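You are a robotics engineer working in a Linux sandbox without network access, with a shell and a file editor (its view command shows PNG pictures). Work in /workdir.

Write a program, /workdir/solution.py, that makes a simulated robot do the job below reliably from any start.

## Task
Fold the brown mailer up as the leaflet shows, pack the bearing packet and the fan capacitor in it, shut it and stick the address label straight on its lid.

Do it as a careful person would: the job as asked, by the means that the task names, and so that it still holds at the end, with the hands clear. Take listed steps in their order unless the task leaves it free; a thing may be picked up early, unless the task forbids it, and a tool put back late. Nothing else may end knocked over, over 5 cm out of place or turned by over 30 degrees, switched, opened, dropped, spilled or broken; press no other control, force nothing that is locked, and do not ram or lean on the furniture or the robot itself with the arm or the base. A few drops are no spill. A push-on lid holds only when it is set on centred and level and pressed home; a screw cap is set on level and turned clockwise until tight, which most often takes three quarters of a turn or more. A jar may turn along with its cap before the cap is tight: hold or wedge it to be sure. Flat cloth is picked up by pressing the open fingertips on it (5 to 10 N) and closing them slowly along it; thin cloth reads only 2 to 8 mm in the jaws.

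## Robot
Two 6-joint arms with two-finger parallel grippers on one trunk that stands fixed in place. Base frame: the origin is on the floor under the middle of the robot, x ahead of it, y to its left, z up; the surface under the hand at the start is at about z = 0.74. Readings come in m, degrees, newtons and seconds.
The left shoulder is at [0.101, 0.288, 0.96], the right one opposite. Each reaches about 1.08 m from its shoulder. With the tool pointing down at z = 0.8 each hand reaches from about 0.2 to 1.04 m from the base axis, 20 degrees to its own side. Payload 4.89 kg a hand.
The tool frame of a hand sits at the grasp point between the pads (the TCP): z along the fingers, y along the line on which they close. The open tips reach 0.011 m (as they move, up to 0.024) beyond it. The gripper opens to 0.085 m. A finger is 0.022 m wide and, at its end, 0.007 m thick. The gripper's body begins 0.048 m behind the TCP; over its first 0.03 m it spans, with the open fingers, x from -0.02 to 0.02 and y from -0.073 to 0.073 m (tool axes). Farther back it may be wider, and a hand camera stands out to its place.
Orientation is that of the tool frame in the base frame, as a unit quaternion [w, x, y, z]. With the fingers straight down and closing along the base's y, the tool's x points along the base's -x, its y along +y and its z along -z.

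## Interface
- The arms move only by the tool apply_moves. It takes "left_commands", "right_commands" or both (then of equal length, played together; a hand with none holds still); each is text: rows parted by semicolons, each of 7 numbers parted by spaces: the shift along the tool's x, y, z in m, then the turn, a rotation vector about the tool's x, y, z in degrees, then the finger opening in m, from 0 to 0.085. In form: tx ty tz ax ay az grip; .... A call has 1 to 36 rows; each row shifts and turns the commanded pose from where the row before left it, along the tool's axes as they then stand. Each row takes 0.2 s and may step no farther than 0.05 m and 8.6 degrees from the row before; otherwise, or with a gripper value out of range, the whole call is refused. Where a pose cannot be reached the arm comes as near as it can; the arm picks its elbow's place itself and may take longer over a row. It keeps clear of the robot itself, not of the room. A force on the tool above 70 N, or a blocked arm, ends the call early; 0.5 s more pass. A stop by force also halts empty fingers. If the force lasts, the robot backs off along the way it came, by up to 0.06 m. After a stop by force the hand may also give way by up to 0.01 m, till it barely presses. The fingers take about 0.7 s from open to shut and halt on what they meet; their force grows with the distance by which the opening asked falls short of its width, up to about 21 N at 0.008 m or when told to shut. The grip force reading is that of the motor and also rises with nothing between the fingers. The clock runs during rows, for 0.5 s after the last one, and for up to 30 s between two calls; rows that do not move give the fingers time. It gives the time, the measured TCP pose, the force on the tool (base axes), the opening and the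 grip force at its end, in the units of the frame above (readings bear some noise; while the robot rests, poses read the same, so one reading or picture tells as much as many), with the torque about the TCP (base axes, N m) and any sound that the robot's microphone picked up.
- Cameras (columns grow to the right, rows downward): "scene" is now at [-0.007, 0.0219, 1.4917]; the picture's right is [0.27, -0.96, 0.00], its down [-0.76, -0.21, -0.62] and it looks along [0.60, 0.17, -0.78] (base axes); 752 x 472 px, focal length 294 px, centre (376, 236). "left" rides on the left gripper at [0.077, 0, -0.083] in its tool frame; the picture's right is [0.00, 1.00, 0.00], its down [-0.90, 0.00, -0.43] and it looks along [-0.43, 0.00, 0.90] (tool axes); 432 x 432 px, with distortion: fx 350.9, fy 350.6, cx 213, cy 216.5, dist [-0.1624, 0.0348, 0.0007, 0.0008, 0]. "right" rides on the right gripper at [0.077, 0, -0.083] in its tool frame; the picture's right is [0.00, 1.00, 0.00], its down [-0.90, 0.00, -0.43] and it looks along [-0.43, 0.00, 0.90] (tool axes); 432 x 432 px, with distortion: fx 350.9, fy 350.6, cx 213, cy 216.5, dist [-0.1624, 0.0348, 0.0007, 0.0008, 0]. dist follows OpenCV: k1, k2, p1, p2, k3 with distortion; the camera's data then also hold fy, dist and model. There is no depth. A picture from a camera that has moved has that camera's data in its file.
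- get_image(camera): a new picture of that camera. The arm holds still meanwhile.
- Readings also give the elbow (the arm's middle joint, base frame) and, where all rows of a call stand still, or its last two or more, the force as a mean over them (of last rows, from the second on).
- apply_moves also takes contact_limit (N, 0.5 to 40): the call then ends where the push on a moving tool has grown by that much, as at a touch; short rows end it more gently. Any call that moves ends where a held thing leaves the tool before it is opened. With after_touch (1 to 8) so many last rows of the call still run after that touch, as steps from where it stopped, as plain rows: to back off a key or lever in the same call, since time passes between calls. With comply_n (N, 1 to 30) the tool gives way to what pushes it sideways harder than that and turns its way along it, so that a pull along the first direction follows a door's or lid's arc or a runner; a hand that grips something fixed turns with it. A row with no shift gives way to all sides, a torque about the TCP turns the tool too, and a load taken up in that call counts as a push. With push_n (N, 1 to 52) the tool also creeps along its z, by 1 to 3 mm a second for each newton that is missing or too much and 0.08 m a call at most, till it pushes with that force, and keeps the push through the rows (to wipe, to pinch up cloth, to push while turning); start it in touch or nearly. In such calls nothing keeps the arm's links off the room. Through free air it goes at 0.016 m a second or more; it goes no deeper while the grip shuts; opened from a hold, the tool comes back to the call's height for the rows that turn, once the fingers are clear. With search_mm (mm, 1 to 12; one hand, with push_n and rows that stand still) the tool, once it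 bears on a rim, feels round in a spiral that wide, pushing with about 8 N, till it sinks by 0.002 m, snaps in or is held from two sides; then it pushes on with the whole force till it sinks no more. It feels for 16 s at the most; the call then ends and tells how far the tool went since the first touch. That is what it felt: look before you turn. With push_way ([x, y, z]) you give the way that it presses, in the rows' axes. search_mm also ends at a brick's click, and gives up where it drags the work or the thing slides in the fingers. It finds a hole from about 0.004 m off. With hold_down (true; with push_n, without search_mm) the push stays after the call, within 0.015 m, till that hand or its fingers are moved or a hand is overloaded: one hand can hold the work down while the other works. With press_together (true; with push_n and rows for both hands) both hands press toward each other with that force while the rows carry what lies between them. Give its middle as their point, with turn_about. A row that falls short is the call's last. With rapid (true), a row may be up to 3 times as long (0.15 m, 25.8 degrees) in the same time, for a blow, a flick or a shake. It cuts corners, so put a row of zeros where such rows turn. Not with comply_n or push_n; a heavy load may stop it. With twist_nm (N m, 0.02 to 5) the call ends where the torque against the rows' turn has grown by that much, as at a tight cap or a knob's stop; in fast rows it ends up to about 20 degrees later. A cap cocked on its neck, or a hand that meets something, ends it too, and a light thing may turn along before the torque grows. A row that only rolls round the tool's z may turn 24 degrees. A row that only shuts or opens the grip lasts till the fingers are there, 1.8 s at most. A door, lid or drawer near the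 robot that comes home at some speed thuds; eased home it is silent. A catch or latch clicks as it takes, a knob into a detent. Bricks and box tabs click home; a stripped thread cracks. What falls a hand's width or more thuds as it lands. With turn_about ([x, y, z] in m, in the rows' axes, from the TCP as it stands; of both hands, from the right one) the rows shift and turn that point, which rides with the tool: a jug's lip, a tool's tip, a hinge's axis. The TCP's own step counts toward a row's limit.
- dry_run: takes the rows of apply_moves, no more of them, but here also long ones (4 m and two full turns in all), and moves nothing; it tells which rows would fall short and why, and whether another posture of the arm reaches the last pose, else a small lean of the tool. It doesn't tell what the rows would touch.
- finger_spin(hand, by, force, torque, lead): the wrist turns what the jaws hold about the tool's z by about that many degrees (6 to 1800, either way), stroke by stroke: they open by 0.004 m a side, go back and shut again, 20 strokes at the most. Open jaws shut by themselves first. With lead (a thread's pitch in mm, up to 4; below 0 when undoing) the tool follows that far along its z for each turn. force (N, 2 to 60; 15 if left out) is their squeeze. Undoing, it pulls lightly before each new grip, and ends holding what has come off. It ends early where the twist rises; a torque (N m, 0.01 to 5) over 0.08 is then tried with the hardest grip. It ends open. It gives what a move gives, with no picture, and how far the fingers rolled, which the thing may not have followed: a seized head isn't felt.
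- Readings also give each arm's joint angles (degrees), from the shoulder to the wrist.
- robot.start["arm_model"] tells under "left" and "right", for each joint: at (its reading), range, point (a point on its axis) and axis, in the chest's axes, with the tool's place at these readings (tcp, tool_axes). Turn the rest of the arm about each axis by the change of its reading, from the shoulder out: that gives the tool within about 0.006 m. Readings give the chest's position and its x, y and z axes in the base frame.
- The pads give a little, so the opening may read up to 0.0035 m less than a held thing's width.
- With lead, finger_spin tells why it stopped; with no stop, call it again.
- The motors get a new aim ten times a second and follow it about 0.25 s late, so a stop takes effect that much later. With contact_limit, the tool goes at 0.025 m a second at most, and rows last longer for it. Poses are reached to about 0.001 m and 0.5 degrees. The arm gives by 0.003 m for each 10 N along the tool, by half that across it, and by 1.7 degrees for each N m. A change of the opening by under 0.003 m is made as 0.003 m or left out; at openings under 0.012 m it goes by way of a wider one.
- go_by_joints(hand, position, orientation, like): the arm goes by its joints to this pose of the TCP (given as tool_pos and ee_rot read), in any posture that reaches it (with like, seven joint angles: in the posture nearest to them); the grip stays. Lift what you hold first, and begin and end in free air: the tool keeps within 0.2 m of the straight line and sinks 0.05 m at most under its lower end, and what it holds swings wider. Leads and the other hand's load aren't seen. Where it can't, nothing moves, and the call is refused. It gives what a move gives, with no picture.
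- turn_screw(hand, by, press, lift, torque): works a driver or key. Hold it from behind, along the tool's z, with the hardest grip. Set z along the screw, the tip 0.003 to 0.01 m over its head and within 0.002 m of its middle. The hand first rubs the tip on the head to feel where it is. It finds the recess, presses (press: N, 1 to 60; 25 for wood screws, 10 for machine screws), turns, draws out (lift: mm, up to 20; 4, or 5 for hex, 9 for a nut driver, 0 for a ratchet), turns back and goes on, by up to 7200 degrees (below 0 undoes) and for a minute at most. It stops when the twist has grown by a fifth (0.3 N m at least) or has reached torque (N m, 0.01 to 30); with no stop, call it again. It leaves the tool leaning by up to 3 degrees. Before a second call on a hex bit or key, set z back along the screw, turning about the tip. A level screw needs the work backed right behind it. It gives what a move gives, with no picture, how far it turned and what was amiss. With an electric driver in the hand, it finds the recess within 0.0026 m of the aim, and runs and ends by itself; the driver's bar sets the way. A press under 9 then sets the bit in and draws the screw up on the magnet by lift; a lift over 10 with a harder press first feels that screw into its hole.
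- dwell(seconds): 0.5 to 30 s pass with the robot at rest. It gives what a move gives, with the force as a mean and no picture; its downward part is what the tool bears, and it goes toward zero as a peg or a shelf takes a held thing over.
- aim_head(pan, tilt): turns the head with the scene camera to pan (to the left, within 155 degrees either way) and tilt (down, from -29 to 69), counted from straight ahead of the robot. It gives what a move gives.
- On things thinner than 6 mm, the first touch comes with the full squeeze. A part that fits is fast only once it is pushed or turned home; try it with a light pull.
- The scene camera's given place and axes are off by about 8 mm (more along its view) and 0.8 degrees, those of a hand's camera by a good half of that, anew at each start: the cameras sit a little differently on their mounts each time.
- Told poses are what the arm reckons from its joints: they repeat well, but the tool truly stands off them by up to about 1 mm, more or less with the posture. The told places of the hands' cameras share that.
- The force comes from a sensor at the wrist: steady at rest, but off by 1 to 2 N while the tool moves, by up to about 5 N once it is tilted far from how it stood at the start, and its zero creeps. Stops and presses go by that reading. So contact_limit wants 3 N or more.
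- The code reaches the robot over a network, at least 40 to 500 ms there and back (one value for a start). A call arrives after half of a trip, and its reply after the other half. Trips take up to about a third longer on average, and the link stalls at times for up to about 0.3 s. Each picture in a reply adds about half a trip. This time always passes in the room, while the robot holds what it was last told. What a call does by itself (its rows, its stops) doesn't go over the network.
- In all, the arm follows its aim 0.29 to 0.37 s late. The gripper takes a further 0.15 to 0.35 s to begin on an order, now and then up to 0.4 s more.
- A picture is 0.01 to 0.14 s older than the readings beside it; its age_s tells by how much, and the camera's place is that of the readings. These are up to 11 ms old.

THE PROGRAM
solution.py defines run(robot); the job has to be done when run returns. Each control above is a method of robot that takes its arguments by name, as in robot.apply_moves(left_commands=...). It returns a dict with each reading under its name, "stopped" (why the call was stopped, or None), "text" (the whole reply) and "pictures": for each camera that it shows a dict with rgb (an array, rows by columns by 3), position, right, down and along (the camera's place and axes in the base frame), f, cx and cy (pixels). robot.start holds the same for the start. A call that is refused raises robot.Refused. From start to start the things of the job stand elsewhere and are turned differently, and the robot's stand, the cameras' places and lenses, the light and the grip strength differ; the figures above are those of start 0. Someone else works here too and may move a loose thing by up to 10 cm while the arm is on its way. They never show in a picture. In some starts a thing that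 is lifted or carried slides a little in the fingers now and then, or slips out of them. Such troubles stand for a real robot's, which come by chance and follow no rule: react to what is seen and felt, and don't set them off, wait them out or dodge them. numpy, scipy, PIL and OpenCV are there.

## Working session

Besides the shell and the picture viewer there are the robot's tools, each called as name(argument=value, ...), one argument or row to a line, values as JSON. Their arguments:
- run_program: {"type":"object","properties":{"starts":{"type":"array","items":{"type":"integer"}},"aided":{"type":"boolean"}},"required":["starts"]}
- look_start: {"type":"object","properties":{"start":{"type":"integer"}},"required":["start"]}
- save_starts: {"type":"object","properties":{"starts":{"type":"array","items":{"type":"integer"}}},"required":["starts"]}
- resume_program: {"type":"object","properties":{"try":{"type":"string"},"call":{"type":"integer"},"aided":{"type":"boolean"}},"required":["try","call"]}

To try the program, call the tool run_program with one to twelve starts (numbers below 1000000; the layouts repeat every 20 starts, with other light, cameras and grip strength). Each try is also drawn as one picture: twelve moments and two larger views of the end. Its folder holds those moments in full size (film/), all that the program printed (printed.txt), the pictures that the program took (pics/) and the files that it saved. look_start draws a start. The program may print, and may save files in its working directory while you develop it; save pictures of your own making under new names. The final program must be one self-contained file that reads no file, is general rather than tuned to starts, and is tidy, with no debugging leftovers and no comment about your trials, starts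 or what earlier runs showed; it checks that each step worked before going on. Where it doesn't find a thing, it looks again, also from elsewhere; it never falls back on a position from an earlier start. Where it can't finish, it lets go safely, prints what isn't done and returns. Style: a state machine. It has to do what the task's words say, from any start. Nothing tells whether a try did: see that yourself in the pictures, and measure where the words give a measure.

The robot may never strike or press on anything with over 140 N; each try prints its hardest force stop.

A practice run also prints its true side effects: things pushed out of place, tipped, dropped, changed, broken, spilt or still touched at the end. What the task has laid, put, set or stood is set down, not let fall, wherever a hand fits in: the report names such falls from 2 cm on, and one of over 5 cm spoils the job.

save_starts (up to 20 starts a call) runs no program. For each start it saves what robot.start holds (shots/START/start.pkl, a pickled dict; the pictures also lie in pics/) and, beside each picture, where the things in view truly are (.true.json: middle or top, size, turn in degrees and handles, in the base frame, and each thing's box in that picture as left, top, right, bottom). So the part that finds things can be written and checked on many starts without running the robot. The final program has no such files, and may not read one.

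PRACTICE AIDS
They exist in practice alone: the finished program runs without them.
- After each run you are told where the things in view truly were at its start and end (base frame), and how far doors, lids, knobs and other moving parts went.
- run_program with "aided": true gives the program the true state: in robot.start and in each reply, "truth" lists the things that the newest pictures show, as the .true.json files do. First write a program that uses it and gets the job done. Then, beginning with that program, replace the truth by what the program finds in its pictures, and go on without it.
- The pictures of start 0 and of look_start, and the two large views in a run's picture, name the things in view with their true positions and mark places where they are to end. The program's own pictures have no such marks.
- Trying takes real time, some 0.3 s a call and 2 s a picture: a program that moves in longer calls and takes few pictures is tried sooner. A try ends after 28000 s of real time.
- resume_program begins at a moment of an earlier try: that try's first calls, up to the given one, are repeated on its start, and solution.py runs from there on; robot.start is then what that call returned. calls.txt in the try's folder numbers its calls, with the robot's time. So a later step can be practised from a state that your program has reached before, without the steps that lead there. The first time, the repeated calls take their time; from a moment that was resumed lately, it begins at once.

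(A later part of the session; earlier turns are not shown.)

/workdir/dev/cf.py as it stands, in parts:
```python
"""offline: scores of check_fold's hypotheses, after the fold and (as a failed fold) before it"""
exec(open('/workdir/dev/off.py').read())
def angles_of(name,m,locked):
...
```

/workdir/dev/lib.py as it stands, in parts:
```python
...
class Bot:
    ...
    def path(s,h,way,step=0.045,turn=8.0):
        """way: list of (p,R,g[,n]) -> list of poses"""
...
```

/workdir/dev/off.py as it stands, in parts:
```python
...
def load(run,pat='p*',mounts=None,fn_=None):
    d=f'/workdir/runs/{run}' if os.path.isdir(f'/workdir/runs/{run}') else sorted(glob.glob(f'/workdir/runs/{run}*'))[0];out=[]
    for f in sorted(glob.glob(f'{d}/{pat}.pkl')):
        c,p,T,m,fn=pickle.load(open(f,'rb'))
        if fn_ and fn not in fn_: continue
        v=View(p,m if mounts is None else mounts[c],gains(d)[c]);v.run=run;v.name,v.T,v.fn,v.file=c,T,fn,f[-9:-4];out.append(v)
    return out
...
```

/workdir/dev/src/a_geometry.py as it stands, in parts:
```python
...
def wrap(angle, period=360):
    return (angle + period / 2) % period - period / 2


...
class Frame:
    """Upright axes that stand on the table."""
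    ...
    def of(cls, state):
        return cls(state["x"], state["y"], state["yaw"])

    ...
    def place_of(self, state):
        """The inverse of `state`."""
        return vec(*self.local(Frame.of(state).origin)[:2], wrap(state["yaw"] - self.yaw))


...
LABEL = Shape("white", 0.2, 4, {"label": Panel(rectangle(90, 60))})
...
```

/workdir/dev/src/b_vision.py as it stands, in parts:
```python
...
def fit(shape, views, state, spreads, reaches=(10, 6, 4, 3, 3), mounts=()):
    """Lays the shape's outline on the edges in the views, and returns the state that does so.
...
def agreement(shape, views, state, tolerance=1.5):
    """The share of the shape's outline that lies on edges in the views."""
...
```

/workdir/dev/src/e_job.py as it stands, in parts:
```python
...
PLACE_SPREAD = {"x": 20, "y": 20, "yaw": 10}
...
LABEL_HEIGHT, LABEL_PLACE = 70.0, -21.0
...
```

```bash
cd /workdir; cat dev/src/a_geometry.py dev/src/b_vision.py
```

```text
"""Folds a flat mailer, packs two goods in it, shuts it and sticks a label on its lid.

Lengths are in mm, angles in degrees and forces in N. A thing's own axes are u, v and z,
with z counted up from the table. On the mailer u runs from the middle of the bottom
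toward the lid and v to the left.
"""
import itertools
import re
from collections import Counter, namedtuple
from functools import cached_property

import cv2
import numpy as np
from scipy.sparse import coo_matrix
from scipy.sparse.csgraph import dijkstra
from scipy.spatial.transform import Rotation

LEFT, RIGHT = 1, -1
SIDES = (LEFT, RIGHT)
HAND = {LEFT: "left", RIGHT: "right"}
TABLE = 740.0
ALONG, ACROSS, UP = np.eye(3)


class Trouble(Exception):
    """A step did not go as it should."""


# ---------------------------------------------------------------- geometry

def vec(*values):
    return np.array(values, float)


def cos(angle):
    return np.cos(np.radians(angle))


def sin(angle):
    return np.sin(np.radians(angle))


def wrap(angle, period=360):
    return (angle + period / 2) % period - period / 2


def blend(key, table):
    """The values that lie at a key between the rows of a table."""
    return [np.interp(key, list(table), column) for column in zip(*table.values())]


def rotation(vector):
    """The matrix of a rotation vector."""
    return cv2.Rodrigues(np.radians(np.asarray(vector, float)))[0]


def rotation_vector(matrix):
    return Rotation.from_matrix(matrix).as_rotvec(degrees=True)


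class Frame:
    """Upright axes that stand on the table."""

    def __init__(self, x=0.0, y=0.0, yaw=0.0):
        self.origin = vec(x, y, TABLE)
        self.yaw = yaw
        self.axes = rotation(UP * yaw)

    @classmethod
    def of(cls, state):
        return cls(state["x"], state["y"], state["yaw"])

    def point(self, local):
        return self.origin + np.asarray(local, float) @ self.axes.T

    def local(self, point):
        return (point - self.origin) @ self.axes

    def state(self, u=0.0, v=0.0, yaw=0.0):
        """The place in the base frame of a thing that lies at u, v and is turned by yaw in this frame."""
        x, y, _ = self.point((u, v, 0))
        return {"x": x, "y": y, "yaw": wrap(self.yaw + yaw)}

    def place_of(self, state):
        """The inverse of `state`."""
        return vec(*self.local(Frame.of(state).origin)[:2], wrap(state["yaw"] - self.yaw))


# ---------------------------------------------------------------- the things

Panel = namedtuple("Panel", "outline parent hinge axis", defaults=(None, None, None))


def symmetric(points):
    return points + [(u, -v) for u, v in reversed(points)]


def rectangle(length, width):
    return symmetric([(-length / 2, width / 2), (length / 2, width / 2)])


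CARD = 3.0
HALF_DEPTH, HALF_WIDTH = 61.6, 98.2
WALL, LID, TUCK = 63.0, 119.7, 55.7
EAR_HINGE, EAR_END, WING_HINGE = 95.0, 151.0, 87.0
LID_HINGE = vec(63.0, 0, 64.6)
BOX_TOP = 66.0
LABEL_FREE, LABEL_DROOP = 71.0, 37.0


def mailer_panels():
    """The blank's panels as they lie flat; those that come in pairs are named with their side."""
    panels = {
        "bottom": Panel(rectangle(2 * HALF_DEPTH, 2 * HALF_WIDTH)),
        "front": Panel(symmetric([(-122, 96), (-HALF_DEPTH, 96)]), "bottom", -HALF_DEPTH * ALONG, ACROSS),
        "back": Panel(symmetric([(HALF_DEPTH, 96), (124.6, 96)]), "bottom", HALF_DEPTH * ALONG, -ACROSS),
        "lid": Panel(symmetric([(124.6, WING_HINGE), (244.3, WING_HINGE)]), "back", 124.6 * ALONG, -ACROSS),
        "tuck": Panel(symmetric([(244.3, 81), (282, 81), (295, 76), (300, 63)]), "lid", 244.3 * ALONG, -ACROSS),
    }
    ear = [(63, EAR_HINGE), (63, EAR_END), (105, EAR_END), (118, 127), (120.3, EAR_HINGE)]
    wing = [(128, WING_HINGE), (130.5, 97), (139, 111), (157, 126.5), (179, 139.5), (218, 139.5), (237, WING_HINGE)]
    for side in SIDES:
        for name, parent, outline in (
            ("front ear", "front", [(-u, v) for u, v in ear]),
            ("back ear", "back", ear[:2] + [(u + 1.5, v) for u, v in ear[2:]]),
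            ("wing", "lid", wing),
            ("outer", "bottom", [(-HALF_DEPTH, HALF_WIDTH), (-HALF_DEPTH, 161.3),
                                 (HALF_DEPTH, 161.3), (HALF_DEPTH, HALF_WIDTH)]),
            ("top", ("outer", side), [(-58, 161.3), (-58, 168), (58, 168), (58, 161.3)]),
            ("inner", ("top", side), [(-57.5, 168), (-54.4, 227.5), (54.4, 227.5), (57.5, 168)]),
        ):
            panels[name, side] = Panel([(u, side * v) for u, v in outline], parent,
                                       side * outline[0][1] * ACROSS, side * ALONG)
    return panels


class Shape:
    """Convex panels of one colour and thickness, joined by hinges.

    A state of it is a dict of x, y, yaw and, where they are not zero, its height z, its
    pitch and the angles of its hinges. Of each panel, the first `sides` edges are looked for.
    """

    def __init__(self, colour, thickness, spacing, panels, sides=None):
        self.colour, self.thickness, self.panels = colour, thickness, panels
        self.corners = [np.array([(u, v, z * thickness / 2) for u, v in panel.outline for z in (-1, 1)])
                        for panel in panels.values()]
        owners, points, headings = [], [], []
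        for index, panel in enumerate(panels.values()):
            corners = np.array([(u, v, 0.0) for u, v in panel.outline])
            for start, end in zip(corners[:sides], np.roll(corners, -1, axis=0)):
                length = np.linalg.norm(end - start)
                count = max(1, round(length / spacing))
                for share in (np.arange(count) + 0.5) / count:
                    owners.append(index)
                    points.append(start + share * (end - start))
                    headings.append((end - start) / length)
        self.owners, self.points, self.headings = np.array(owners), np.array(points), np.array(headings)

    def places(self, state):
        """The rotations and shifts of all panels."""
        places = {}
        for name, panel in self.panels.items():
            if panel.parent is None:
                axes = rotation(UP * state["yaw"]) @ rotation(ACROSS * state.get("pitch", 0))
                places[name] = axes, vec(state["x"], state["y"], TABLE + state.get("z", 0) + self.thickness / 2)
            else:
                axes, shift = places[panel.parent]
                fold = rotation(panel.axis * state.get(name, 0))
                places[name] = axes @ fold, shift + axes @ (panel.hinge - fold @ panel.hinge)
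        return tuple(np.array(part) for part in zip(*places.values()))

    def place(self, state, owners, points):
        axes, shifts = self.places(state)
        return np.einsum("nij,nj->ni", axes[owners], points) + shifts[owners]


MAILER = Shape("card", CARD, 7, mailer_panels())
LABEL = Shape("white", 0.2, 4, {"label": Panel(rectangle(90, 60))})
STUCK_LABEL = Shape("white on card", 0.2, 4, LABEL.panels)
HELD_LABEL = Shape("white on card", 0.2, 4, {
    "pinch": Panel(rectangle(1, 1)),
    "label": Panel(symmetric([(0, 30), (LABEL_FREE, 30)]), "pinch", np.zeros(3), UP)}, sides=3)
TABLE_EDGE = Shape("table", 0.0, 8, {"top": Panel([(0, -450), (0, 450), (200, 450), (200, -450)])}, sides=1)

# A good is gripped across its length, which lies along its u. Its footprint takes in the
# capacitor's terminals on either side. `berth` is where it is set down in the box, `shove`
# how far it is then slid away from the tuck flap's way, and `lean` tips the wrist off the lid.
Good = namedtuple("Good", "shape length footprint period berth shove lean")
GOODS = {
    "bearing packet": Good(Shape("red", 18, 4, {"body": Panel(rectangle(52, 52))}),
                           52, rectangle(52, 52), 90, (29, 22), 0, -18),
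    "fan capacitor": Good(Shape("black", 19, 4, {"body": Panel(rectangle(55, 32))}),
                          55, rectangle(55, 50), 180, (-26, -22), 15, 0),
}


# ---------------------------------------------------------------- vision

CARD_COLOUR = vec(145, 123, 87)
Colour = namedtuple("Colour", "contrast inside outside")
Outline = namedtuple("Outline", "owners points pixels normals")


class View:
    """One picture, freed of its distortion and its colour cast.

    `mount` holds the camera's shift and turn off its told place, and last the pixels by
    which its blur widens the card. `gain` holds a factor for each colour.
    """

    def __init__(self, picture, mount, gain):
        self.mount = mount
        self.origin = 1000 * np.array(picture["position"], float)
        self.axes = np.array([picture["right"], picture["down"], picture["along"]], float)
        self.focal = vec(picture["f"], picture.get("fy", picture["f"]))
        self.centre = vec(picture["cx"], picture["cy"])
        self.rgb = np.asarray(picture["rgb"] * gain, np.float32)
        if "dist" in picture:
            self.undistort(np.array(picture["dist"], float))
        self.size = np.array(self.rgb.shape[1::-1])

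    def undistort(self, coefficients, border=30):
        def matrix():
            return np.array([[self.focal[0], 0, self.centre[0]], [0, self.focal[1], self.centre[1]], [0, 0, 1]])

        before = matrix()
        self.centre = self.centre + border
        size = tuple(length + 2 * border for length in self.rgb.shape[1::-1])
        maps = cv2.initUndistortRectifyMap(before, coefficients, None, matrix(), size, cv2.CV_32FC1)
        self.rgb = cv2.remap(self.rgb, *maps, cv2.INTER_LINEAR)

    def project(self, points):
        seen = ((points - self.origin) @ self.axes.T - self.mount[:3]) @ rotation(self.mount[3:6])
        return self.centre + self.focal * seen[..., :2] / np.maximum(seen[..., 2:], 1)

    @staticmethod
    def sample(image, pixels):
        pixels = np.clip(pixels, -1e4, 1e4).astype(np.float32)
        return cv2.remap(image.astype(np.float32, copy=False), pixels[..., 0], pixels[..., 1], cv2.INTER_LINEAR)

    @cached_property
    def colours(self):
        """For each colour: a picture that steps down at a thing's edge, and what counts as in and out."""
        smooth = cv2.GaussianBlur(self.rgb, (0, 0), 0.8)
        red, green, blue = np.moveaxis(smooth + 8, -1, 0)
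        warmth, blueness, redness = np.log(red / blue), np.log(blue / green), np.log(red / green)
        bluish = (warmth < -0.25) & (blueness > 0.07)
        if bluish.sum() < 500:
            bluish = warmth <= np.percentile(warmth, 2)
        table_warmth, table_blueness, level = (np.median(part[bluish]) for part in (warmth, blueness, blue))
        brightness, whiteness = np.maximum(red, blue) / level, np.minimum(red, blue) / level
        brown = warmth - (table_warmth + 0.6) / 2
        cool = (brown < -0.12) & (brightness > 0.2)
        greenish = (redness < -0.05) & (brightness > 0.2)
        table = (brown < -0.25) & (blueness > table_blueness - 0.14) & (brightness > 0.25)
        card = (brown > 0.17) & (redness < 0.45) & (brightness > 0.25)
        ground = (warmth < -0.1) & (blueness > 0) & (brightness > 0.25) | (warmth > 0.33) & (redness < 0.5)
        white = (whiteness > 0.65) & (np.abs(warmth - 0.07) < 0.24)
        tint = (blue - green) / (level * (1 - np.exp(-table_blueness)))

        def printed(mask, around):
            """The colour of a thing whose print leaves gaps in it."""
            mask = cv2.morphologyEx(mask.astype(np.uint8), cv2.MORPH_CLOSE, np.ones((7, 7), np.uint8))
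            return Colour(cv2.GaussianBlur(mask.astype(np.float32), (0, 0), 1), mask > 0, around & (mask == 0))

        return {
            "table": Colour(tint / 2, table & (tint > 0.55), ~card & (tint < 0.55)),
            "ground": Colour(tint / 2, table & (warmth < table_warmth + 0.25), ~table),
            "card": Colour((red - np.exp(table_warmth) * blue) / level, card & ~greenish, cool | greenish),
            "red": printed((redness > 0.45) & (red - green > 0.3 * level), ground),
            "black": printed((brightness < 0.55) & (warmth > 0.8 * table_warmth) & (warmth < 0.2), ground),
            "white": Colour(whiteness, white, ~white & (cool | (brightness < 0.5)) & ~card),
            "white on card": printed(white, ground),
        }

    def silhouette(self, shape, state):
        mask = np.zeros(self.rgb.shape[:2], np.uint8)
        for corners, axes, shift in zip(shape.corners, *shape.places(state)):
            pixels = np.clip(self.project(corners @ axes.T + shift), -1e4, 1e4)
            cv2.fillConvexPoly(mask, cv2.convexHull(np.round(16 * pixels).astype(np.int32)), 1, shift=4)
        return mask

    def outline(self, shape, state, margin=2.5):
        """The points of the shape that lie on its outline in this picture, with their outward normals."""
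        mask = self.silhouette(shape, state)

        def pixels_of(points):
            return self.project(shape.place(state, shape.owners, points))

        middle = pixels_of(shape.points)
        heading = pixels_of(shape.points + shape.headings) - middle
        normals = heading[:, ::-1] * (1, -1) / (np.linalg.norm(heading, axis=1, keepdims=True) + 1e-9)
        half = UP * shape.thickness / 2
        upward = np.where(np.sum((pixels_of(shape.points + half) - middle) * normals, axis=1) > 0, 1, -1)
        parts = []
        for sign in (1, -1):
            points = shape.points + sign * upward[:, None] * half
            pixels = pixels_of(points)
            across = pixels[:, None] + vec(-1, margin, 2 * margin)[:, None] * sign * normals[:, None]
            covered = self.sample(mask, across)
            keep = (covered[:, 0] > 0.5) & (covered[:, 1:].max(axis=1) < 0.5)
            keep &= np.all((pixels > 6) & (pixels < self.size - 6), axis=1)
            keep &= self.sample(self.rgb[..., 2], across).min(axis=1) > 0
            parts.append((shape.owners[keep], points[keep], pixels[keep], sign * normals[keep]))
        return Outline(*(np.concatenate(column) for column in zip(*parts)))

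    def edges(self, colour, pixels, normals, reach):
        """How far out along each normal the colour ends; nan where it does not."""
        if not len(pixels):
            return np.zeros(0)
        offsets = np.arange(-reach - 2.5, reach + 2.6, 0.5)
        across = pixels[:, None] + offsets[:, None] * normals[:, None]
        contrast, inside, outside = (self.sample(image, across) for image in self.colours[colour])
        step = contrast[:, 3:-7] - contrast[:, 7:-3]
        offsets = offsets[5:-5]
        before, peak, after = step[:, :-2], step[:, 1:-1], step[:, 2:]
        valid = (inside[:, 1:-11] > 0.4) & (outside[:, 11:-1] > 0.4)
        valid &= (peak >= before) & (peak > after) & (peak > 0.05)
        score = valid * peak / (1 + (2 * offsets[1:-1] / reach) ** 2)
        best = np.arange(len(score)), score.argmax(axis=1)
        bend = np.minimum(before[best] - 2 * peak[best] + after[best], -1e-6)
        found = offsets[1:-1][best[1]] + 0.25 * (before[best] - after[best]) / bend
        return np.where(valid[best], found, np.nan)


def search(shape, views, state, shifts, turns, blur):
    """The best match of the shape's outline among the given shifts and turns of a state."""
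    scores = np.zeros((len(turns), len(shifts)))
    moves = np.column_stack([shifts, np.zeros(len(shifts))])[:, None]
    for view, (index, turn) in itertools.product(views, enumerate(turns)):
        turned = {**state, "yaw": state["yaw"] + turn}
        outline = view.outline(shape, turned)
        if not len(outline.pixels):
            continue
        pick = slice(None, None, len(outline.pixels) // 100 + 1)
        points = shape.place(turned, outline.owners[pick], outline.points[pick])
        outward = outline.normals[pick] @ view.axes[:2]
        rays = points - view.origin
        if shape.thickness < blur and np.ptp(points[:, 2]) < blur:
            outward = outward - rays * outward[:, 2:] / rays[:, 2:]
        outward *= blur / np.linalg.norm(outward, axis=1, keepdims=True)
        _, inside, outside = view.colours[shape.colour]
        inner, outer = (view.project(points + sign * outward + moves) for sign in (-1, 1))
        scores[index] += np.mean(view.sample(inside, inner) * view.sample(outside, outer), axis=1)
    turn, shift = np.unravel_index(scores.argmax(), scores.shape)
    return {**state, "x": state["x"] + shifts[shift][0], "y": state["y"] + shifts[shift][1],
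            "yaw": wrap(state["yaw"] + turns[turn])}


def spot(shape, views, table):
    """The state of the patch on the table that is most like a small shape, or None if there is none."""
    cell = 4.0
    u, v = np.meshgrid(np.arange(-40, 620, cell), np.arange(-800, 800, cell), indexing="ij")
    points = table.point(np.stack([u, v, np.full_like(u, shape.thickness / 2)], axis=-1))
    corner = np.abs(shape.corners[0][0, :2])
    radii = cell * np.hypot(*np.mgrid[-25:26, -25:26])
    core = radii <= corner.min()
    ring = np.abs(radii - np.linalg.norm(corner) - 16) < 7
    scores = []
    for view in views:
        inside, outside = (cv2.filter2D(view.sample(image, view.project(points)), -1, kernel / kernel.sum())
                           for image, kernel in zip(view.colours[shape.colour][1:], (core, ring)))
        scores.append(inside * outside ** 4 * (u > 0))
    scores = np.array(scores)
    if scores.max() < 0.12:
        return None
    best = np.unravel_index(scores.argmax(), scores.shape)
    state = table.state(u[best[1:]], v[best[1:]])
    return search(shape, [views[best[0]]], state, grid(12, 12, 3), np.arange(0, 180, 10), 5)


def grid(half_x, half_y, step):
    return np.array(list(itertools.product(np.arange(-half_x, half_x + 1, step),
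                                           np.arange(-half_y, half_y + 1, step))), float)


def fit(shape, views, state, spreads, reaches=(10, 6, 4, 3, 3), mounts=()):
    """Lays the shape's outline on the edges in the views, and returns the state that does so.

    `spreads` tells which values of the state are free and how far they may be off.
    `mounts` lists cameras' mounts, each with such spreads; they are corrected in place.
    """
    state = dict(state)
    slots = [(state, name, spread) for name, spread in spreads.items()]
    slots += [(mount, index, spread) for mount, errors in mounts for index, spread in enumerate(errors)]
    for name in spreads:
        state.setdefault(name, 0.0)
    prior = np.array([holder[key] for holder, key, _ in slots], float)
    scale = np.array([spread for _, _, spread in slots], float)
    for reach in reaches:
        matches = []
        for view in views:
            outline = view.outline(shape, state)
            found = view.edges(shape.colour, outline.pixels, outline.normals, reach)
            keep = ~np.isnan(found)
            matches.append((view, Outline(*(column[keep] for column in outline)), found[keep]))

        def misses():
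            return np.concatenate([
                np.sum((view.project(shape.place(state, outline.owners, outline.points)) - outline.pixels)
                       * outline.normals, axis=1) + view.mount[6] * (shape is MAILER) - found
                for view, outline, found in matches])

        miss = misses()
        slopes = np.zeros((len(miss), len(slots)))
        for column, (holder, key, _) in enumerate(slots):
            holder[key] += 0.01
            slopes[:, column] = (misses() - miss) / 0.01
            holder[key] -= 0.01
        strayed = np.array([holder[key] for holder, key, _ in slots]) - prior
        change = np.zeros(len(slots))
        for width in (reach / 2, reach / 3, reach / 4, reach / 4):
            weighted = slopes.T / (1 + ((miss + slopes @ change) / width) ** 2) ** 2 / 4
            change = -np.linalg.solve(weighted @ slopes + np.diag(scale ** -2), weighted @ miss + strayed / scale ** 2)
        for (holder, key, _), amount in zip(slots, change):
            holder[key] += amount
    return state


def agreement(shape, views, state, tolerance=1.5):
    """The share of the shape's outline that lies on edges in the views."""
    hits = []
    for view in views:
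        outline = view.outline(shape, state)
        hits.extend(np.abs(view.edges(shape.colour, outline.pixels, outline.normals, 3)) < tolerance)
    return sum(hits) / max(len(hits), 20)


def coverage(shape, views, state):
    """How many more pixels within the shape's outline have its colour than have not."""
    return sum(np.sum(2 * view.colours[shape.colour].inside[view.silhouette(shape, state) > 0] - 1) for view in views)


def colour_gain(views, blank):
    """The factors that give the flat blank its true colour in these views."""
    pixels = np.vstack([view.rgb[(view.silhouette(MAILER, blank) > 0) & view.colours["card"].inside] for view in views])
    return CARD_COLOUR / np.median(pixels, axis=0) if len(pixels) > 200 else np.ones(3)
```

```bash
cd /workdir; cat dev/src/c_arms.py; cat dev/off.py; cat dev/mk; cat dev/hook.py
```

```text
# ---------------------------------------------------------------- the arms

Pose = namedtuple("Pose", "point axes grip rows", defaults=(None, None, None, 1))
DOWN = np.diag([-1.0, 1.0, -1.0])
OPEN = 85.0
PAD_HALF_WIDTH, PAD = 11.0, 6.5
CAMERA, CAMERA_TILT = vec(77, 0, -83), 25.5
EASY_YAW = 35.0


def lean(along=0.0, across=0.0, yaw=0.0):
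    """A hand that points down, turned by yaw, with its wrist tipped toward +u and +v."""
    return rotation((-across, along, 0)) @ rotation(UP * yaw) @ DOWN


def lean_out(side, along=0.0, outward=0.0, yaw=0.0):
    """The same for the left side, and its mirror image for the right."""
    return lean(along, side * outward, side * yaw)


def lean_of(side, axes):
    """The three angles of `lean`, with the yaw counted the way the wrist can turn."""
    up = -axes[:, 2]
    tilt = up[:2] * np.degrees(np.arccos(np.clip(up[2], -1, 1))) / (np.linalg.norm(up[:2]) + 1e-12)
    twist = rotation((tilt[1], -tilt[0], 0)) @ axes @ DOWN
    yaw = np.degrees(np.arctan2(twist[1, 0], twist[0, 0]))
    return vec(*tilt, wrap(yaw + side * EASY_YAW) - side * EASY_YAW)


def finger_length(grip):
    """How far the fingertips stand beyond the tool's point."""
    return np.sqrt(57.5 ** 2 - (grip / 2 - 5.5) ** 2) - 33


def tip_radius(axes, normal):
    """How far the shut fingertips reach out along a normal."""
    return PAD_HALF_WIDTH * abs(normal @ axes[:, 0]) + PAD * abs(normal @ axes[:, 1])


def tip(frame, place, axes, grip=0.0, at=(0, 0, 0), rows=1):
    """The pose that brings the point between the fingertips, plus `at` in the tool's axes, to a place."""
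    return Pose(frame.point(place - axes @ (UP * finger_length(grip) + at)), frame.axes @ axes, grip, rows)


def gaze(frame, target, distance, yaw, tilt, grip=OPEN):
    """The pose in which the hand's camera looks at a place, toward yaw and tilted off the vertical."""
    turn = rotation(UP * yaw)
    axes = turn @ lean(CAMERA_TILT - tilt)
    camera = target - distance * turn @ vec(sin(tilt), 0, -cos(tilt))
    return Pose(frame.point(camera - axes @ CAMERA), frame.axes @ axes, grip)


class Arms:
    """Turns poses into rows, and keeps the newest readings and the commanded poses."""

    ROWS_A_CALL = 36

    def __init__(self, robot):
        self.robot = robot
        self.reading = robot.start
        self.aim = {side: self.pose(side) for side in SIDES}
        self.heard = ""
        self.kept_shut = set()

    def pose(self, side):
        w, x, y, z = self.reading[f"{HAND[side]}_ee_rot"]
        return Pose(self.point(side), Rotation.from_quat([x, y, z, w]).as_matrix(), min(self.width(side), OPEN))

    def point(self, side):
        return 1000 * np.array(self.reading[f"{HAND[side]}_tool_pos"])

    def force(self, side):
        return np.array(self.reading[f"{HAND[side]}_contact_force"])

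    def width(self, side):
        return 1000 * self.reading[f"{HAND[side]}_grip_width"]

    def call(self, control, **arguments):
        try:
            reply = getattr(self.robot, control)(**arguments)
        except self.robot.Refused as refusal:
            raise Trouble(f"the robot refused a call: {refusal}") from refusal
        self.reading = {**self.reading, **reply}
        self.heard += reply.get("heard") or ""
        return reply

    def wait(self, seconds):
        self.call("dwell", seconds=seconds)

    def resume_from_reading(self, side):
        self.aim[side] = self.pose(side)._replace(grip=self.aim[side].grip)

    def steps(self, side, way, step):
        """Cuts a way into poses that are one row apart. What a pose leaves out stays as it was."""
        poses, last = [], self.aim[side]
        for pose in way:
            pose = Pose(*(old if new is None else new for old, new in zip(last, pose)))
            if side in self.kept_shut:
                pose = pose._replace(grip=0.0)
            start, end = lean_of(side, last.axes), lean_of(side, pose.axes)
            turn = np.linalg.norm(end[:2] - start[:2]) + abs(end[2] - start[2])
            count = int(np.ceil(max(pose.rows, np.linalg.norm(pose.point - last.point) / step, turn / 8.4)))
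            for share in np.arange(1, count + 1) / count:
                poses.append(Pose(last.point + share * (pose.point - last.point),
                                  lean(*(start + share * (end - start))), pose.grip))
            last = pose
        return poses

    def rows(self, side, poses):
        rows = []
        for last, pose in zip([self.aim[side]] + poses, poses):
            values = (*(pose.point - last.point) @ last.axes / 1000,
                      *rotation_vector(last.axes.T @ pose.axes), pose.grip / 1000)
            rows.append(" ".join(f"{value:.5f}" for value in values))
        return ";".join(rows)

    def move(self, ways, step=45.0, slack=6.0, **options):
        """Plays each hand's way, going on from its commanded pose: for moves under load.

        The robot halts when something slides out of the fingers, as card does in the course
        of folding, and at a row that is out of reach. Unless the hand is then more than
        `slack` short of that row, the way is taken up again.
        """
        plans = {side: self.steps(side, way, step) for side, way in ways.items()}
        while any(plans.values()):
            leads = {side: self.steps(side, plan[:1], step + 1)[:-1] for side, plan in plans.items()}
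            batch = {side: leads[side] + plans[side] or [self.aim[side]] for side in plans}
            count = min(max(map(len, batch.values())), self.ROWS_A_CALL)
            batch = {side: (poses + poses[-1:] * count)[:count] for side, poses in batch.items()}
            commands = {f"{HAND[side]}_commands": self.rows(side, poses) for side, poses in batch.items()}
            reply = self.call("apply_moves", **commands, **options)
            stopped, short = reply["stopped"] or "", "".join(re.findall(".*hand out of reach.*", reply["text"]))
            row = re.search(r"row (\d+)", stopped + short)
            count = int(np.clip(int(row.group(1)), 1, count)) if row else count
            last = {side: poses[count - 1] for side, poses in batch.items()}
            for side in batch:
                self.aim[side] = last[side]
                fell_short = f"{HAND[side]} hand out" in short
                plans[side] = plans[side][max(count - len(leads[side]) - bool(stopped), int(fell_short)):]
                if stopped or fell_short:
                    self.resume_from_reading(side)
            if stopped and "left the tool" not in stopped:
                raise Trouble(stopped)
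            if short:
                self.check_places(last, slack)

    def check_places(self, poses, slack):
        for side, pose in poses.items():
            if np.linalg.norm(self.point(side) - pose.point) > slack:
                raise Trouble(f"the {HAND[side]} hand did not reach its place")

    def can_follow(self, side, way):
        """Tells whether a way is in the arm's reach, without moving."""
        self.resume_from_reading(side)
        return "would fall short" not in self.call("dry_run", **{f"{HAND[side]}_commands": self.rows(side, way)})["text"]

    def touch(self, side, pose, force=4.0):
        """Creeps toward a pose. Tells whether something stopped the hand on the way."""
        self.resume_from_reading(side)
        poses = self.steps(side, [pose], 1.0)[:self.ROWS_A_CALL]
        reply = self.call("apply_moves", **{f"{HAND[side]}_commands": self.rows(side, poses)}, contact_limit=force)
        self.aim[side] = poses[-1]
        self.resume_from_reading(side)
        return bool(reply["stopped"])

    def travel(self, ways, step=45.0, slack=6.0):
        """Plays ways that begin and end free of load, and checks that the hands got there."""
        for side in ways:
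            self.resume_from_reading(side)
        self.move(ways, step, slack)
        self.check_places({side: self.aim[side] for side in ways}, slack)

    def rise(self, sides, height):
        """Lifts hands straight up out of a touch."""
        for side in sides:
            self.resume_from_reading(side)
        self.move({side: [Pose(self.point(side) + UP * min(20, height), rows=2), Pose(self.point(side) + UP * height)]
                   for side in sides}, slack=30)

    def bear_down(self, side, force):
        """Presses down from a touch, and keeps pressing while the other hand works."""
        way = [float(part) for part in -UP @ self.aim[side].axes]
        self.move({side: [Pose(rows=5)]}, push_n=force, push_way=way, hold_down=True)
import glob,pickle,sys,time
import os
if os.path.exists("/workdir/dev/v.png"): os.remove("/workdir/dev/v.png")
exec(''.join(open(f).read() for f in sorted(glob.glob('/workdir/dev/src/*.py'))))
np.set_printoptions(precision=1,suppress=True,linewidth=170)
_GN={}
def gains(d):
    if d not in _GN:
        fs=sorted(glob.glob(f'{d}/p*.pkl'));L=[pickle.load(open(f,'rb')) for f in fs[:9]];G={c:np.ones(3) for c in CAMERAS}
        if L[0][4]=='survey':
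            S=[l for l in L if l[4]=='survey'];T={}
            for l in S: T.update(l[2])
            if 'brown mailer' in T: st=tr(T,'brown mailer')
            else: st=calib([View(l[1],np.zeros(7),np.ones(3)) for l in S],{})
            G={c:colour_gain([View(l[1],np.zeros(7),np.ones(3)) for l in S if l[0]==c],st) for c in CAMERAS}
        _GN[d]=G
    return _GN[d]
def load(run,pat='p*',mounts=None,fn_=None):
    d=f'/workdir/runs/{run}' if os.path.isdir(f'/workdir/runs/{run}') else sorted(glob.glob(f'/workdir/runs/{run}*'))[0];out=[]
    for f in sorted(glob.glob(f'{d}/{pat}.pkl')):
        c,p,T,m,fn=pickle.load(open(f,'rb'))
        if fn_ and fn not in fn_: continue
        v=View(p,m if mounts is None else mounts[c],gains(d)[c]);v.run=run;v.name,v.T,v.fn,v.file=c,T,fn,f[-9:-4];out.append(v)
    return out
def tr(T,n):
    t=T[n];return dict(x=1000*t['centre'][0],y=1000*t['centre'][1],yaw=t['yaw']+(90 if n=='brown mailer' else 0))
def calib(views,mounts):
    st=search(MAILER,views[:1],{"x":650,"y":0,"yaw":0},grid(300,450,25),np.arange(0,360,10),18)
    st=search(MAILER,views[:1],st,grid(24,24,6),np.arange(-9,10,3),7)
    return fit(MAILER,views,st,PLACE_SPREAD,(30,20,12,8,5,4,3,3),[(m,SCENE_CAMERA_ERROR if c=='scene' else HAND_CAMERA_ERROR) for c,m in mounts.items()])
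def fresh(): return {c:np.zeros(7) for c in('scene','left','right')}
def ortho(v,fr,ur,vr,z,res):
    U,V=np.meshgrid(np.arange(ur[1],ur[0],-res),np.arange(vr[1],vr[0],-res),indexing='ij')
    m=v.project(fr.point(np.stack([U,V,0*U+z],-1))).astype(np.float32)
    return cv2.remap(v.rgb,m[...,0],m[...,1],cv2.INTER_CUBIC).clip(0,255).astype(np.uint8)[:,:,::-1].copy()
def draw(v,shape,st,sc=2,reach=3):
    im=cv2.resize(v.rgb.clip(0,255).astype(np.uint8)[:,:,::-1],None,fx=sc,fy=sc,interpolation=cv2.INTER_CUBIC)
    o=v.outline(shape,st);e=v.edges(shape.colour,o.pixels,o.normals,reach)
    for p,x in zip(o.pixels,e): cv2.circle(im,tuple(int(k) for k in (p+.5)*sc),1,(0,0,255) if np.isnan(x) else (0,255,0) if abs(x)<1.5 else (0,255,255),-1)
    return im if v.name=='scene' else im[::-1,::-1].copy()
def show(ims,cols):
    H=max(i.shape[0] for i in ims);W=max(i.shape[1] for i in ims);out=np.zeros(((len(ims)+cols-1)//cols*H,cols*W,3),np.uint8)
    for k,i in enumerate(ims): out[k//cols*H:k//cols*H+i.shape[0],k%cols*W:k%cols*W+i.shape[1]]=i
    cv2.imwrite('/workdir/dev/v.png',out)
_SH={'front wall':'front','back wall':'back','lid':'lid','tuck flap':'tuck'}
for _s,_n in((1,'left'),(-1,'right')): _SH.update({_n+' outer wall':('outer',_s),_n+' wall top':('top',_s),_n+' inner wall':('inner',_s),_n+' front ear':('front ear',_s),_n+' back ear':('back ear',_s),_n+' lid wing':('wing',_s)})
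def truestate(T):
    return {**tr(T,'brown mailer'),**{_SH[k[13:]]:t['now'] for k,t in T.items() if k[13:] in _SH and 'now' in t}}
#!/bin/bash
# mk [clean|resume-state-file [experiment.py]]: builds solution.py
cd /workdir; cat dev/src/*.py > solution.py
if [ "$1" != clean ]; then cat dev/hook.py >> solution.py; [ -n "$1" ] && echo "_RESUME='$(realpath $1)'" >> solution.py; [ -n "$2" ] && cat $2 >> solution.py; fi
python3 -m pyflakes solution.py 2>/dev/null | head; python3 -c "exec(open('/workdir/solution.py').read())"


# ================================================================ DEV HOOK
import pickle, sys, os, traceback
_SH={'front wall':'F','back wall':'B','lid':'lid','tuck flap':'tuck','left outer wall':'Lo','left wall top':'Lt','left inner wall':'Li','right outer wall':'Ro','right wall top':'Rt','right inner wall':'Ri','left front ear':'eLF','right front ear':'eRF','left back ear':'eLB','right back ear':'eRB','left lid wing':'wL','right lid wing':'wR'}
_KEY={'F':'front','B':'back','lid':'lid','tuck':'tuck'}
for _s,_n in((1,'L'),(-1,'R')): _KEY.update({_n+'o':('outer',_s),_n+'t':('top',_s),_n+'i':('inner',_s),'e'+_n+'F':('front ear',_s),'e'+_n+'B':('back ear',_s),'w'+_n:('wing',_s)})
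class _D: n=0;job=None;T={};last={};pics=0
def _log(*a):
    with open('log.txt','a') as f: print(*a,file=f)
def _f(v,n=0): return ','.join(f'{x:.{n}f}' for x in v)
def _truth(name):
    t=_D.T.get(name)
    return None if t is None else dict(x=1000*t['centre'][0],y=1000*t['centre'][1],z=1000*t['centre'][2]-740,yaw=t['yaw'],tilt=t.get('tilt',0))
def _tang(): return {_SH[k[13:]]:t['now'] for k,t in _D.T.items() if k[13:] in _SH and 'now' in t}
_call0=Arms.call
def _call(self,control,**a):
    r=_call0(self,control,**a);_D.n+=1
    for t in r.get('truth') or []: _D.T[t['name']]=t
    st=[f for f in traceback.extract_stack()[:-1] if f.name not in('call','move','travel','wait','look','rise','bear_down','go_over','touch','descend','carry','confirm_mailer','<listcomp>','_call')]
    o=f"#{_D.n} [{self.reading['clock']:.0f}] {st[-1].name}:{st[-1].lineno}"
    if control=='dry_run': _log(o,'dry',r['text'][:80]);return r
    if control=='get_image':
        c=a['camera'];p=r['pictures'][c];_D.pics+=1
        pickle.dump((c,p,dict(_D.T),_D.job.mounts[c].copy(),st[-1].name),open(f'p{_D.n:04d}.pkl','wb'));cv2.imwrite(f'p{_D.n:04d}.png',p['rgb'][:,:,::-1])
        _log(o,'pic',c);return r
    fr=Frame.of(_D.job.mailer) if _D.job.mailer else BASE
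    for s in SIDES:
        F=self.force(s)@fr.axes
        if HAND[s]+'_commands' in a or np.linalg.norm(F)>5:
            P=self.pose(s);o+=f" {HAND[s][0]}:{_f(fr.local(P.point+P.axes[:,2]*finger_length(max(P.grip,0))),1)} F={_f(F)}"+(f" w={P.grip:.1f}" if P.grip>0.3 else '')
    if r['stopped']: o+=' STOP '+r['stopped'][:70]
    if r.get('heard'): o+=' HEARD '+r['heard']
    if 'out of reach' in r['text'] or 'short' in r['text']: o+=' SHORT '+' '.join(l for l in r['text'].split('\n') if 'out of reach' in l or 'short' in l)[:160]
    ch=[]
    for k,v in _tang().items():
        if abs(v-_D.last.get(k,0))>1.5: ch.append(f'{k}={v:.0f}');_D.last[k]=v
    for n in('brown mailer','bearing packet','fan capacitor','label feeder','address label'):
        t=_truth(n)
        if t:
            v=vec(t['x'],t['y'],t['z'],t['yaw'],t['tilt'])
            if n not in _D.last or np.abs(v-_D.last[n]).max()>1.5: ch.append(f"{n.split()[-1]}@{_f(v)}");_D.last[n]=v
    _log(o+(' | '+' '.join(ch) if ch else ''))
    with open('texts.txt','a') as f: print(o,'\n',r['text'],file=f)
    return r
Arms.call=_call
_init0=Job.__init__
def _init(self,robot):
    _init0(self,robot);_D.job=self
    for t in robot.start.get('truth') or []: _D.T[t['name']]=t
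Job.__init__=_init

def _err(st):
    t=_truth('brown mailer');A=_tang()
    if t is None or not st: return ''
    return 'err '+_f((st['x']-t['x'],st['y']-t['y'],wrap(st['yaw']-t['yaw']-90)),1)+' '+' '.join(f"{k}={st.get(_KEY[k],0):.0f}/{A[k]:.0f}" for k in _KEY if k in A and abs(st.get(_KEY[k],0)-A[k])>2.5)
_fm0=Job.find_mailer
def _fm(self,views):
    try: _fm0(self,views)
    finally: _log(f'   SEEN agree={agreement(MAILER,views,self.mailer):.2f} depth={self.depth:.1f} y={self.mailer["y"]:.0f} yaw={self.mailer["yaw"]:.1f}',_err(self.mailer) or ' '.join(f"{k}={self.mailer[v]:.0f}" for k,v in _KEY.items() if v in self.mailer))
Job.find_mailer=_fm
def _seen(fn,get):
    f0=getattr(Job,fn)
    def f(self,*a,**k):
        try: return f0(self,*a,**k)
        finally:
            n,st,off=get(self,*a);t=_truth(n)
            if st: _log(f'   SEEN {fn} {n}',_f((st['x'],st['y'],st['yaw']),1),'err '+_f((st['x']-t['x'],st['y']-t['y'],wrap(st['yaw']-t['yaw']-off,90)),1) if t and fn!='pick' else '')
    setattr(Job,fn,f)
_seen('find_label',lambda j:('address label',j.label,90))
_seen('look_closely',lambda j,s,n:(n,j.goods.get(n),0))
_seen('pick',lambda j,s,n:(n,j.goods.get(n),0))
_h0=Job.look_at_held_label
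def _h(self,s,t):
    r=_h0(self,s,t);_log('   SEEN held label',r);return r
Job.look_at_held_label=_h
_k0=Job.find_stuck_label
def _k(self):
    r=_k0(self);t=_truth('address label');m=_truth('brown mailer')
    _log('   SEEN stuck label',_f(self.frame.place_of(r),1),'true '+_f(Frame(m['x'],m['y'],m['yaw']+90).place_of({**t,'yaw':t['yaw']+90}),1) if t else '');return r
Job.find_stuck_label=_k
_RESUME=None
def _wrapstate(name):
    f0=getattr(Job,name)
    def f(self):
        self.visits[name]-=1
        pickle.dump(({k:(v and v.state() if k=='table' else v and v.standing if k=='site' else v) for k,v in vars(self).items() if k!='arms'},{s:tuple(p) for s,p in self.arms.aim.items()},self.arms.reading,_D.n,_D.T),open(f'state_{_D.n:04d}_{name}.pk','wb'))
        self.visits[name]+=1
        _log(f'STATE {name} call {_D.n}')
        try: return f0(self)
        except Trouble as t: _log('TROUBLE',name,t);raise
    setattr(Job,name,f)
for _n in('survey','inspect','bring_to_edge','fold_back_wall','fold_front_wall','fold_ears','fold_side_wall','square_up','rearrange','move_box','pack','fold_wings','shut_lid','peel_label','lay_label','press_label'):
    if hasattr(Job,_n): _wrapstate(_n)
def _site(j,standing):
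    if standing is None: return None
    s=Site.__new__(Site);s.frame,s.goods,s.standing=j.table,{},standing;return s
def run(robot):
    if _RESUME:
        d,aim,rd,_D.n,T=pickle.load(open(_RESUME,'rb'))
        robot.start={**rd,**robot.start}
        j=Job(robot);vars(j).update(d);j.table=d['table'] and Frame.of(d['table']);j.site=_site(j,d.get('site'));j.arms.aim={s:Pose(*p) for s,p in aim.items()};_D.T={**T,**_D.T}
    else: j=Job(robot)
    if 'experiment' in globals():
        for s in SIDES: j.arms.aim[s]=j.arms.pose(s)
        _D.n=globals().get('CALL',_D.n)
        return experiment(j)
    j.run();_log('END',j.state,dict(j.visits),'troubles',dict(j.troubles),'calls',_D.n,'pics',_D.pics)
```

```bash
cd /workdir; cat > dev/tl.py <<'EOF'
exec(open('/workdir/dev/off.py').read())
import re
for d in sorted(glob.glob('/workdir/runs/08*_start*')):
    run=os.path.basename(d)
    V=load(run,fn_=('peel_label',))
    if not V: continue
    log=open(d+'/log.txt').read()
    for v in V[:2]:
        n=int(v.file[1:]); i=log.find(f'#{n} [')
        m=re.findall(r'SEEN find_label address label ([-\d.]+),([-\d.]+),([-\d.]+)',log[:i])
        if not m: continue
        x,y,yaw=map(float,m[-1]); st=dict(x=x,y=y,yaw=yaw,z=LABEL_HEIGHT)
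        s2=fit(LABEL,[v],st,PLACE_SPREAD,(20,12,8,5))
        T=v.T.get('address label')
        e=lambda s:Frame.of(st).place_of(s)
        tt=dict(x=1000*T['centre'][0],y=1000*T['centre'][1],yaw=wrap(T['yaw']+90,180)) if T else st
        mv=[agreement(LABEL,[v],fit(LABEL,[v],{**st,'x':x+dx,'y':y+dy},PLACE_SPREAD,(20,12,8,5)),2.5) for dx,dy in((30,0),(0,30),(-30,0),(0,-60))]
        print(run,v.file,'a0 %.2f'%agreement(LABEL,[v],st,4),'a1 %.2f'%agreement(LABEL,[v],s2,2.5),'fit',e(s2),'true',e(tt),np.round(mv,2)*10)
EOF
python3 dev/tl.py; grep -n "peel_label\|TROUBLE" runs/088_start66/log.txt | head -30 | cut -c1-220; cat dev/reach.py | head -40
```

```text
080_start20 p0299 a0 0.70 a1 0.80 fit [-0.6 -1.4  0.3] true [ 1.1 -1.8 -0.3] [8.  1.5 8.  0. ]
081_start23 p0370 a0 0.68 a1 0.65 fit [-2.1 -0.8  0.3] true [1.6 0.1 0.7] [4.7 0.1 4.7 0. ]
081_start32 p0353 a0 0.55 a1 0.76 fit [-2.2 -1.9  0.2] true [ 0.7 -1.3  0.1] [5.  0.7 4.7 0.1]
081_start33 p0358 a0 0.80 a1 0.81 fit [-1.  -0.5  0.5] true [ 0.  -0.9  0.4] [4.5 1.4 4.5 0. ]
081_start42 p0363 a0 0.81 a1 0.80 fit [-1.1 -1.1  0.4] true [0.7 0.5 0.4] [8.  0.3 0.8 0. ]
088_start61 p0369 a0 0.82 a1 0.82 fit [-0.5 -0.5  0.3] true [1.5 0.5 0.5] [8.2 1.6 5.5 0. ]
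088_start64 p0351 a0 0.77 a1 0.84 fit [-2.  -1.1  0.1] true [ 0.7 -0.6 -0.7] [8.4 0.5 2.3 0. ]
088_start65 p0351 a0 0.81 a1 0.82 fit [-1.3 -0.7  0.2] true [ 0.2 -0.3  0.1] [8.2 1.4 8.2 0. ]
088_start67 p0390 a0 0.49 a1 0.78 fit [-1.7 -1.8  0.5] true [-0.4 -1.4 -0.4] [4.3 1.1 4.9 0. ]
088_start68 p0340 a0 0.78 a1 0.78 fit [-0.7 -0.1  0.4] true [ 0.7 -0.1  0.4] [4.5 0.9 5.1 0.1]
088_start70 p0325 a0 0.05 a1 0.73 fit [-4.2 -2.9  0.4] true [-1.  -2.1 -0.1] [3.9 0.9 2.2 0. ]
088_start70 p0340 a0 0.03 a1 0.76 fit [-4.  -3.1  0.6] true [-0.7 -2.3  0.1] [4.1 0.8 4.5 0. ]
088_start71 p0341 a0 0.45 a1 0.76 fit [-2.3 -2.   0.4] true [ 0.3 -1.2  0. ] [4.1 0.9 4.9 0. ]
088_start74 p0378 a0 0.66 a1 0.76 fit [-1.4 -1.5  0.4] true [0.8 0.1 0.3] [4.5 0.9 5.1 0. ]
088_start75 p0372 a0 0.81 a1 0.80 fit [-0.8 -0.9  0.4] true [-0.6 -2.8 -0.5] [4.3 1.1 4.1 0.1]
36:TROUBLE bring_to_edge the bearing packet is not in the fingers
424:STATE peel_label call 366
432:#373 [774] peel_label:1667 r:-120.4,-376.4,188.0 F=-0,1,-1 w=34.0 SHORT right hand out of reach, approached as far as the arm can: row 17 (row 17: the arm would meet the robot's body; short by 0.003 m and 3.0 degrees
433:#374 [775] peel_label:1667 r:-120.4,-376.3,188.0 F=-0,1,-1 w=34.0 SHORT right hand out of reach, approached as far as the arm can: row 1 (row 1: the arm would meet the robot's body; short by 0.005 m and 5.0 degrees)
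434:#375 [776] peel_label:1667 r:-120.4,-376.3,188.0 F=0,0,-1 w=34.0 SHORT right hand out of reach, approached as far as the arm can: row 1 (row 1: the arm would meet the robot's body; short by 0.005 m and 5.0 degrees)
435:#376 [777] peel_label:1667 r:-120.4,-376.3,188.0 F=0,0,-1 w=34.0 SHORT right hand out of reach, approached as far as the arm can: row 1 (row 1: the arm would meet the robot's body; short by 0.005 m and 5.0 degrees)
436:#377 [778] peel_label:1667 r:-120.4,-376.3,188.0 F=0,0,-1 w=34.0 SHORT right hand out of reach, approached as far as the arm can: row 1 (row 1: the arm would meet the robot's body; short by 0.005 m and 5.0 degrees)
437:#378 [779] peel_label:1667 r:-120.4,-376.3,188.0 F=0,0,-1 w=34.0 SHORT right hand out of reach, approached as far as the arm can: row 1 (row 1: the arm would meet the robot's body; short by 0.005 m and 6.0 degrees)
438:#379 [780] peel_label:1667 r:-120.4,-376.3,188.0 F=0,0,-1 w=34.0 SHORT right hand out of reach, approached as far as the arm can: row 1 (row 1: the arm would meet the robot's body; short by 0.005 m and 6.0 degrees)
439:#380 [781] peel_label:1667 r:-120.4,-376.3,188.0 F=0,0,-1 w=34.0 SHORT right hand out of reach, approached as far as the arm can: row 1 (row 1: the arm would meet the robot's body; short by 0.007 m and 6.0 degrees)
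440:#381 [782] peel_label:1667 r:-120.4,-376.3,188.0 F=0,0,-1 w=34.0 SHORT right hand out of reach, approached as far as the arm can: row 1 (row 1: the arm would meet the robot's body; short by 0.009 m and 6.0 degrees)
441:TROUBLE peel_label the right hand did not reach its place
454:STATE peel_label call 391
462:#398 [811] peel_label:1667 r:-121.4,-376.2,187.8 F=0,1,-0 w=34.3 SHORT right hand out of reach, approached as far as the arm can: row 17 (row 17: the arm would meet the robot's body; short by 0.003 m and 3.0 degrees)
463:#399 [812] peel_label:1667 r:-121.5,-376.1,187.7 F=0,1,-0 w=34.3 SHORT right hand out of reach, approached as far as the arm can: row 1 (row 1: the arm would meet the robot's body; short by 0.005 m and 5.0 degrees)
464:#400 [813] peel_label:1667 r:-121.5,-376.1,187.7 F=0,1,-0 w=34.3 SHORT right hand out of reach, approached as far as the arm can: row 1 (row 1: the arm would meet the robot's body; short by 0.005 m and 5.0 degrees)
465:#401 [814] peel_label:1667 r:-121.5,-376.1,187.7 F=-0,1,-0 w=34.3 SHORT right hand out of reach, approached as far as the arm can: row 1 (row 1: the arm would meet the robot's body; short by 0.005 m and 5.0 degrees)
466:#402 [815] peel_label:1667 r:-121.5,-376.1,187.7 F=0,1,-0 w=34.3 SHORT right hand out of reach, approached as far as the arm can: row 1 (row 1: the arm would meet the robot's body; short by 0.005 m and 5.0 degrees)
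467:#403 [816] peel_label:1667 r:-121.5,-376.1,187.7 F=0,1,-0 w=34.3 SHORT right hand out of reach, approached as far as the arm can: row 1 (row 1: the arm would meet the robot's body; short by 0.005 m and 6.0 degrees)
468:#404 [817] peel_label:1667 r:-121.5,-376.1,187.7 F=0,1,-0 w=34.3 SHORT right hand out of reach, approached as far as the arm can: row 1 (row 1: the arm would meet the robot's body; short by 0.005 m and 6.0 degrees)
469:#405 [818] peel_label:1667 r:-121.5,-376.1,187.7 F=0,1,-0 w=34.3 SHORT right hand out of reach, approached as far as the arm can: row 1 (row 1: the arm would meet the robot's body; short by 0.007 m and 6.0 degrees)
470:#406 [819] peel_label:1667 r:-121.5,-376.1,187.7 F=0,1,-1 w=34.3 SHORT right hand out of reach, approached as far as the arm can: row 1 (row 1: the arm would meet the robot's body; short by 0.009 m and 6.0 degrees)
471:TROUBLE peel_label the right hand did not reach its place
484:STATE peel_label call 416
492:#423 [849] peel_label:1667 r:-120.9,-376.5,187.5 F=-0,1,-1 w=34.3 SHORT right hand out of reach, approached as far as the arm can: row 18 (row 18: the arm would meet the robot's body; short by 0.006 m and 6.0 degrees
493:#424 [850] peel_label:1667 r:-121.1,-376.4,187.5 F=-0,1,-1 w=34.3 SHORT right hand out of reach, approached as far as the arm can: row 1 (row 1: the arm would meet the robot's body; short by 0.005 m and 5.0 degrees)
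494:#425 [850] peel_label:1667 r:-121.1,-376.4,187.5 F=-0,1,-1 w=34.3 SHORT right hand out of reach, approached as far as the arm can: row 1 (row 1: the arm would meet the robot's body; short by 0.005 m and 5.0 degrees)
495:#426 [852] peel_label:1667 r:-121.1,-376.4,187.5 F=0,1,-1 w=34.3 SHORT right hand out of reach, approached as far as the arm can: row 1 (row 1: the arm would meet the robot's body; short by 0.005 m and 5.0 degrees)
496:#427 [852] peel_label:1667 r:-121.1,-376.4,187.5 F=-0,1,-1 w=34.3 SHORT right hand out of reach, approached as far as the arm can: row 1 (row 1: the arm would meet the robot's body; short by 0.005 m and 5.0 degrees)
497:#428 [854] peel_label:1667 r:-121.1,-376.4,187.5 F=0,1,-1 w=34.3 SHORT right hand out of reach, approached as far as the arm can: row 1 (row 1: the arm would meet the robot's body; short by 0.005 m and 5.0 degrees)
def _collect(robot, x, y, what):
    poses = {LEFT: [], RIGHT: []}
    class Fake(Arms):
        def move(s, ways, step=45, slack=6, **o):
            fr = [f for f in traceback.extract_stack() if f.name.startswith(('view_', 'fold_', 'sweep', 'move_box', 'bend', 'guide', 'press_l', 'shut', 'lay_', 'look_'))][-1]
            for side, way in ways.items():
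                P = s.steps(side, way, 30)
                poses[side] += [(f'{fr.name[:10]}:{fr.lineno}', p) for p in P]
                s.aim[side] = P[-1]
        def point(s, side): return s.aim[side].point if hasattr(s, 'aim') else Arms.point(s, side)
        def resume_from_reading(s, side): pass
        def force(s, side): return np.zeros(3)
        def width(s, side): return 9.0
        def wait(s, t): pass
        def touch(s, side, pose, force=4): s.move({side: [pose]}); return True
    class J(Job):
        def check_fold(s, a): s.view_mailer(); s.mailer.update(a)
        def look(s, *c): return []
        def confirm_mailer(s): pass
        def has_clicked(s, side): s.locked.add(side); return True
    k = J(robot); k.arms = Fake(robot); k.table = Frame(x - OVERHANG_DEPTH, y); k.mailer = dict(x=x, y=y, yaw=0.0)
    k.view_mailer(); poses = {LEFT: [], RIGHT: []}
    for name in ('fold_back_wall', 'fold_front_wall', 'fold_ears', 'fold_ears', 'fold_side_wall', 'fold_side_wall', 'move_box'):
        getattr(Job, name).__closure__ and [c.cell_contents for c in getattr(Job, name).__closure__ if callable(c.cell_contents)][0](k)
    return {s: [(l, p) for l, p in P if p.point[0] < x + 15 and re.search(what, l)] for s, P in poses.items()}
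def reach(j, xs, ys, what='.'):
    j.stand_aside(); R = j.arms.robot
    for y in ys:
        bad = {}
        for x in xs:
            for side, P in _collect(R, x, y, what).items():
                j.arms.resume_from_reading(side)
                for i in range(0, len(P), 34):
                    B = P[i:i + 34]
                    try: t = R.dry_run(**{f'{HAND[side]}_commands': j.arms.rows(side, [p for _, p in B])})['text']
                    except R.Refused as e: t = ''; print('refused', str(e)[:80])
                    m = re.search(r'short: row ([\d, ]+)', t)
                    for k in (m.group(1).split(',') if m else ()):
                        l, p = B[int(k) - 1]; key = HAND[side][0] + ' ' + l
                        bad[key] = max(bad.get(key, 0), x); _log(x, y, key, _f(Frame(x, y).local(p.point)), t[-150:])
```

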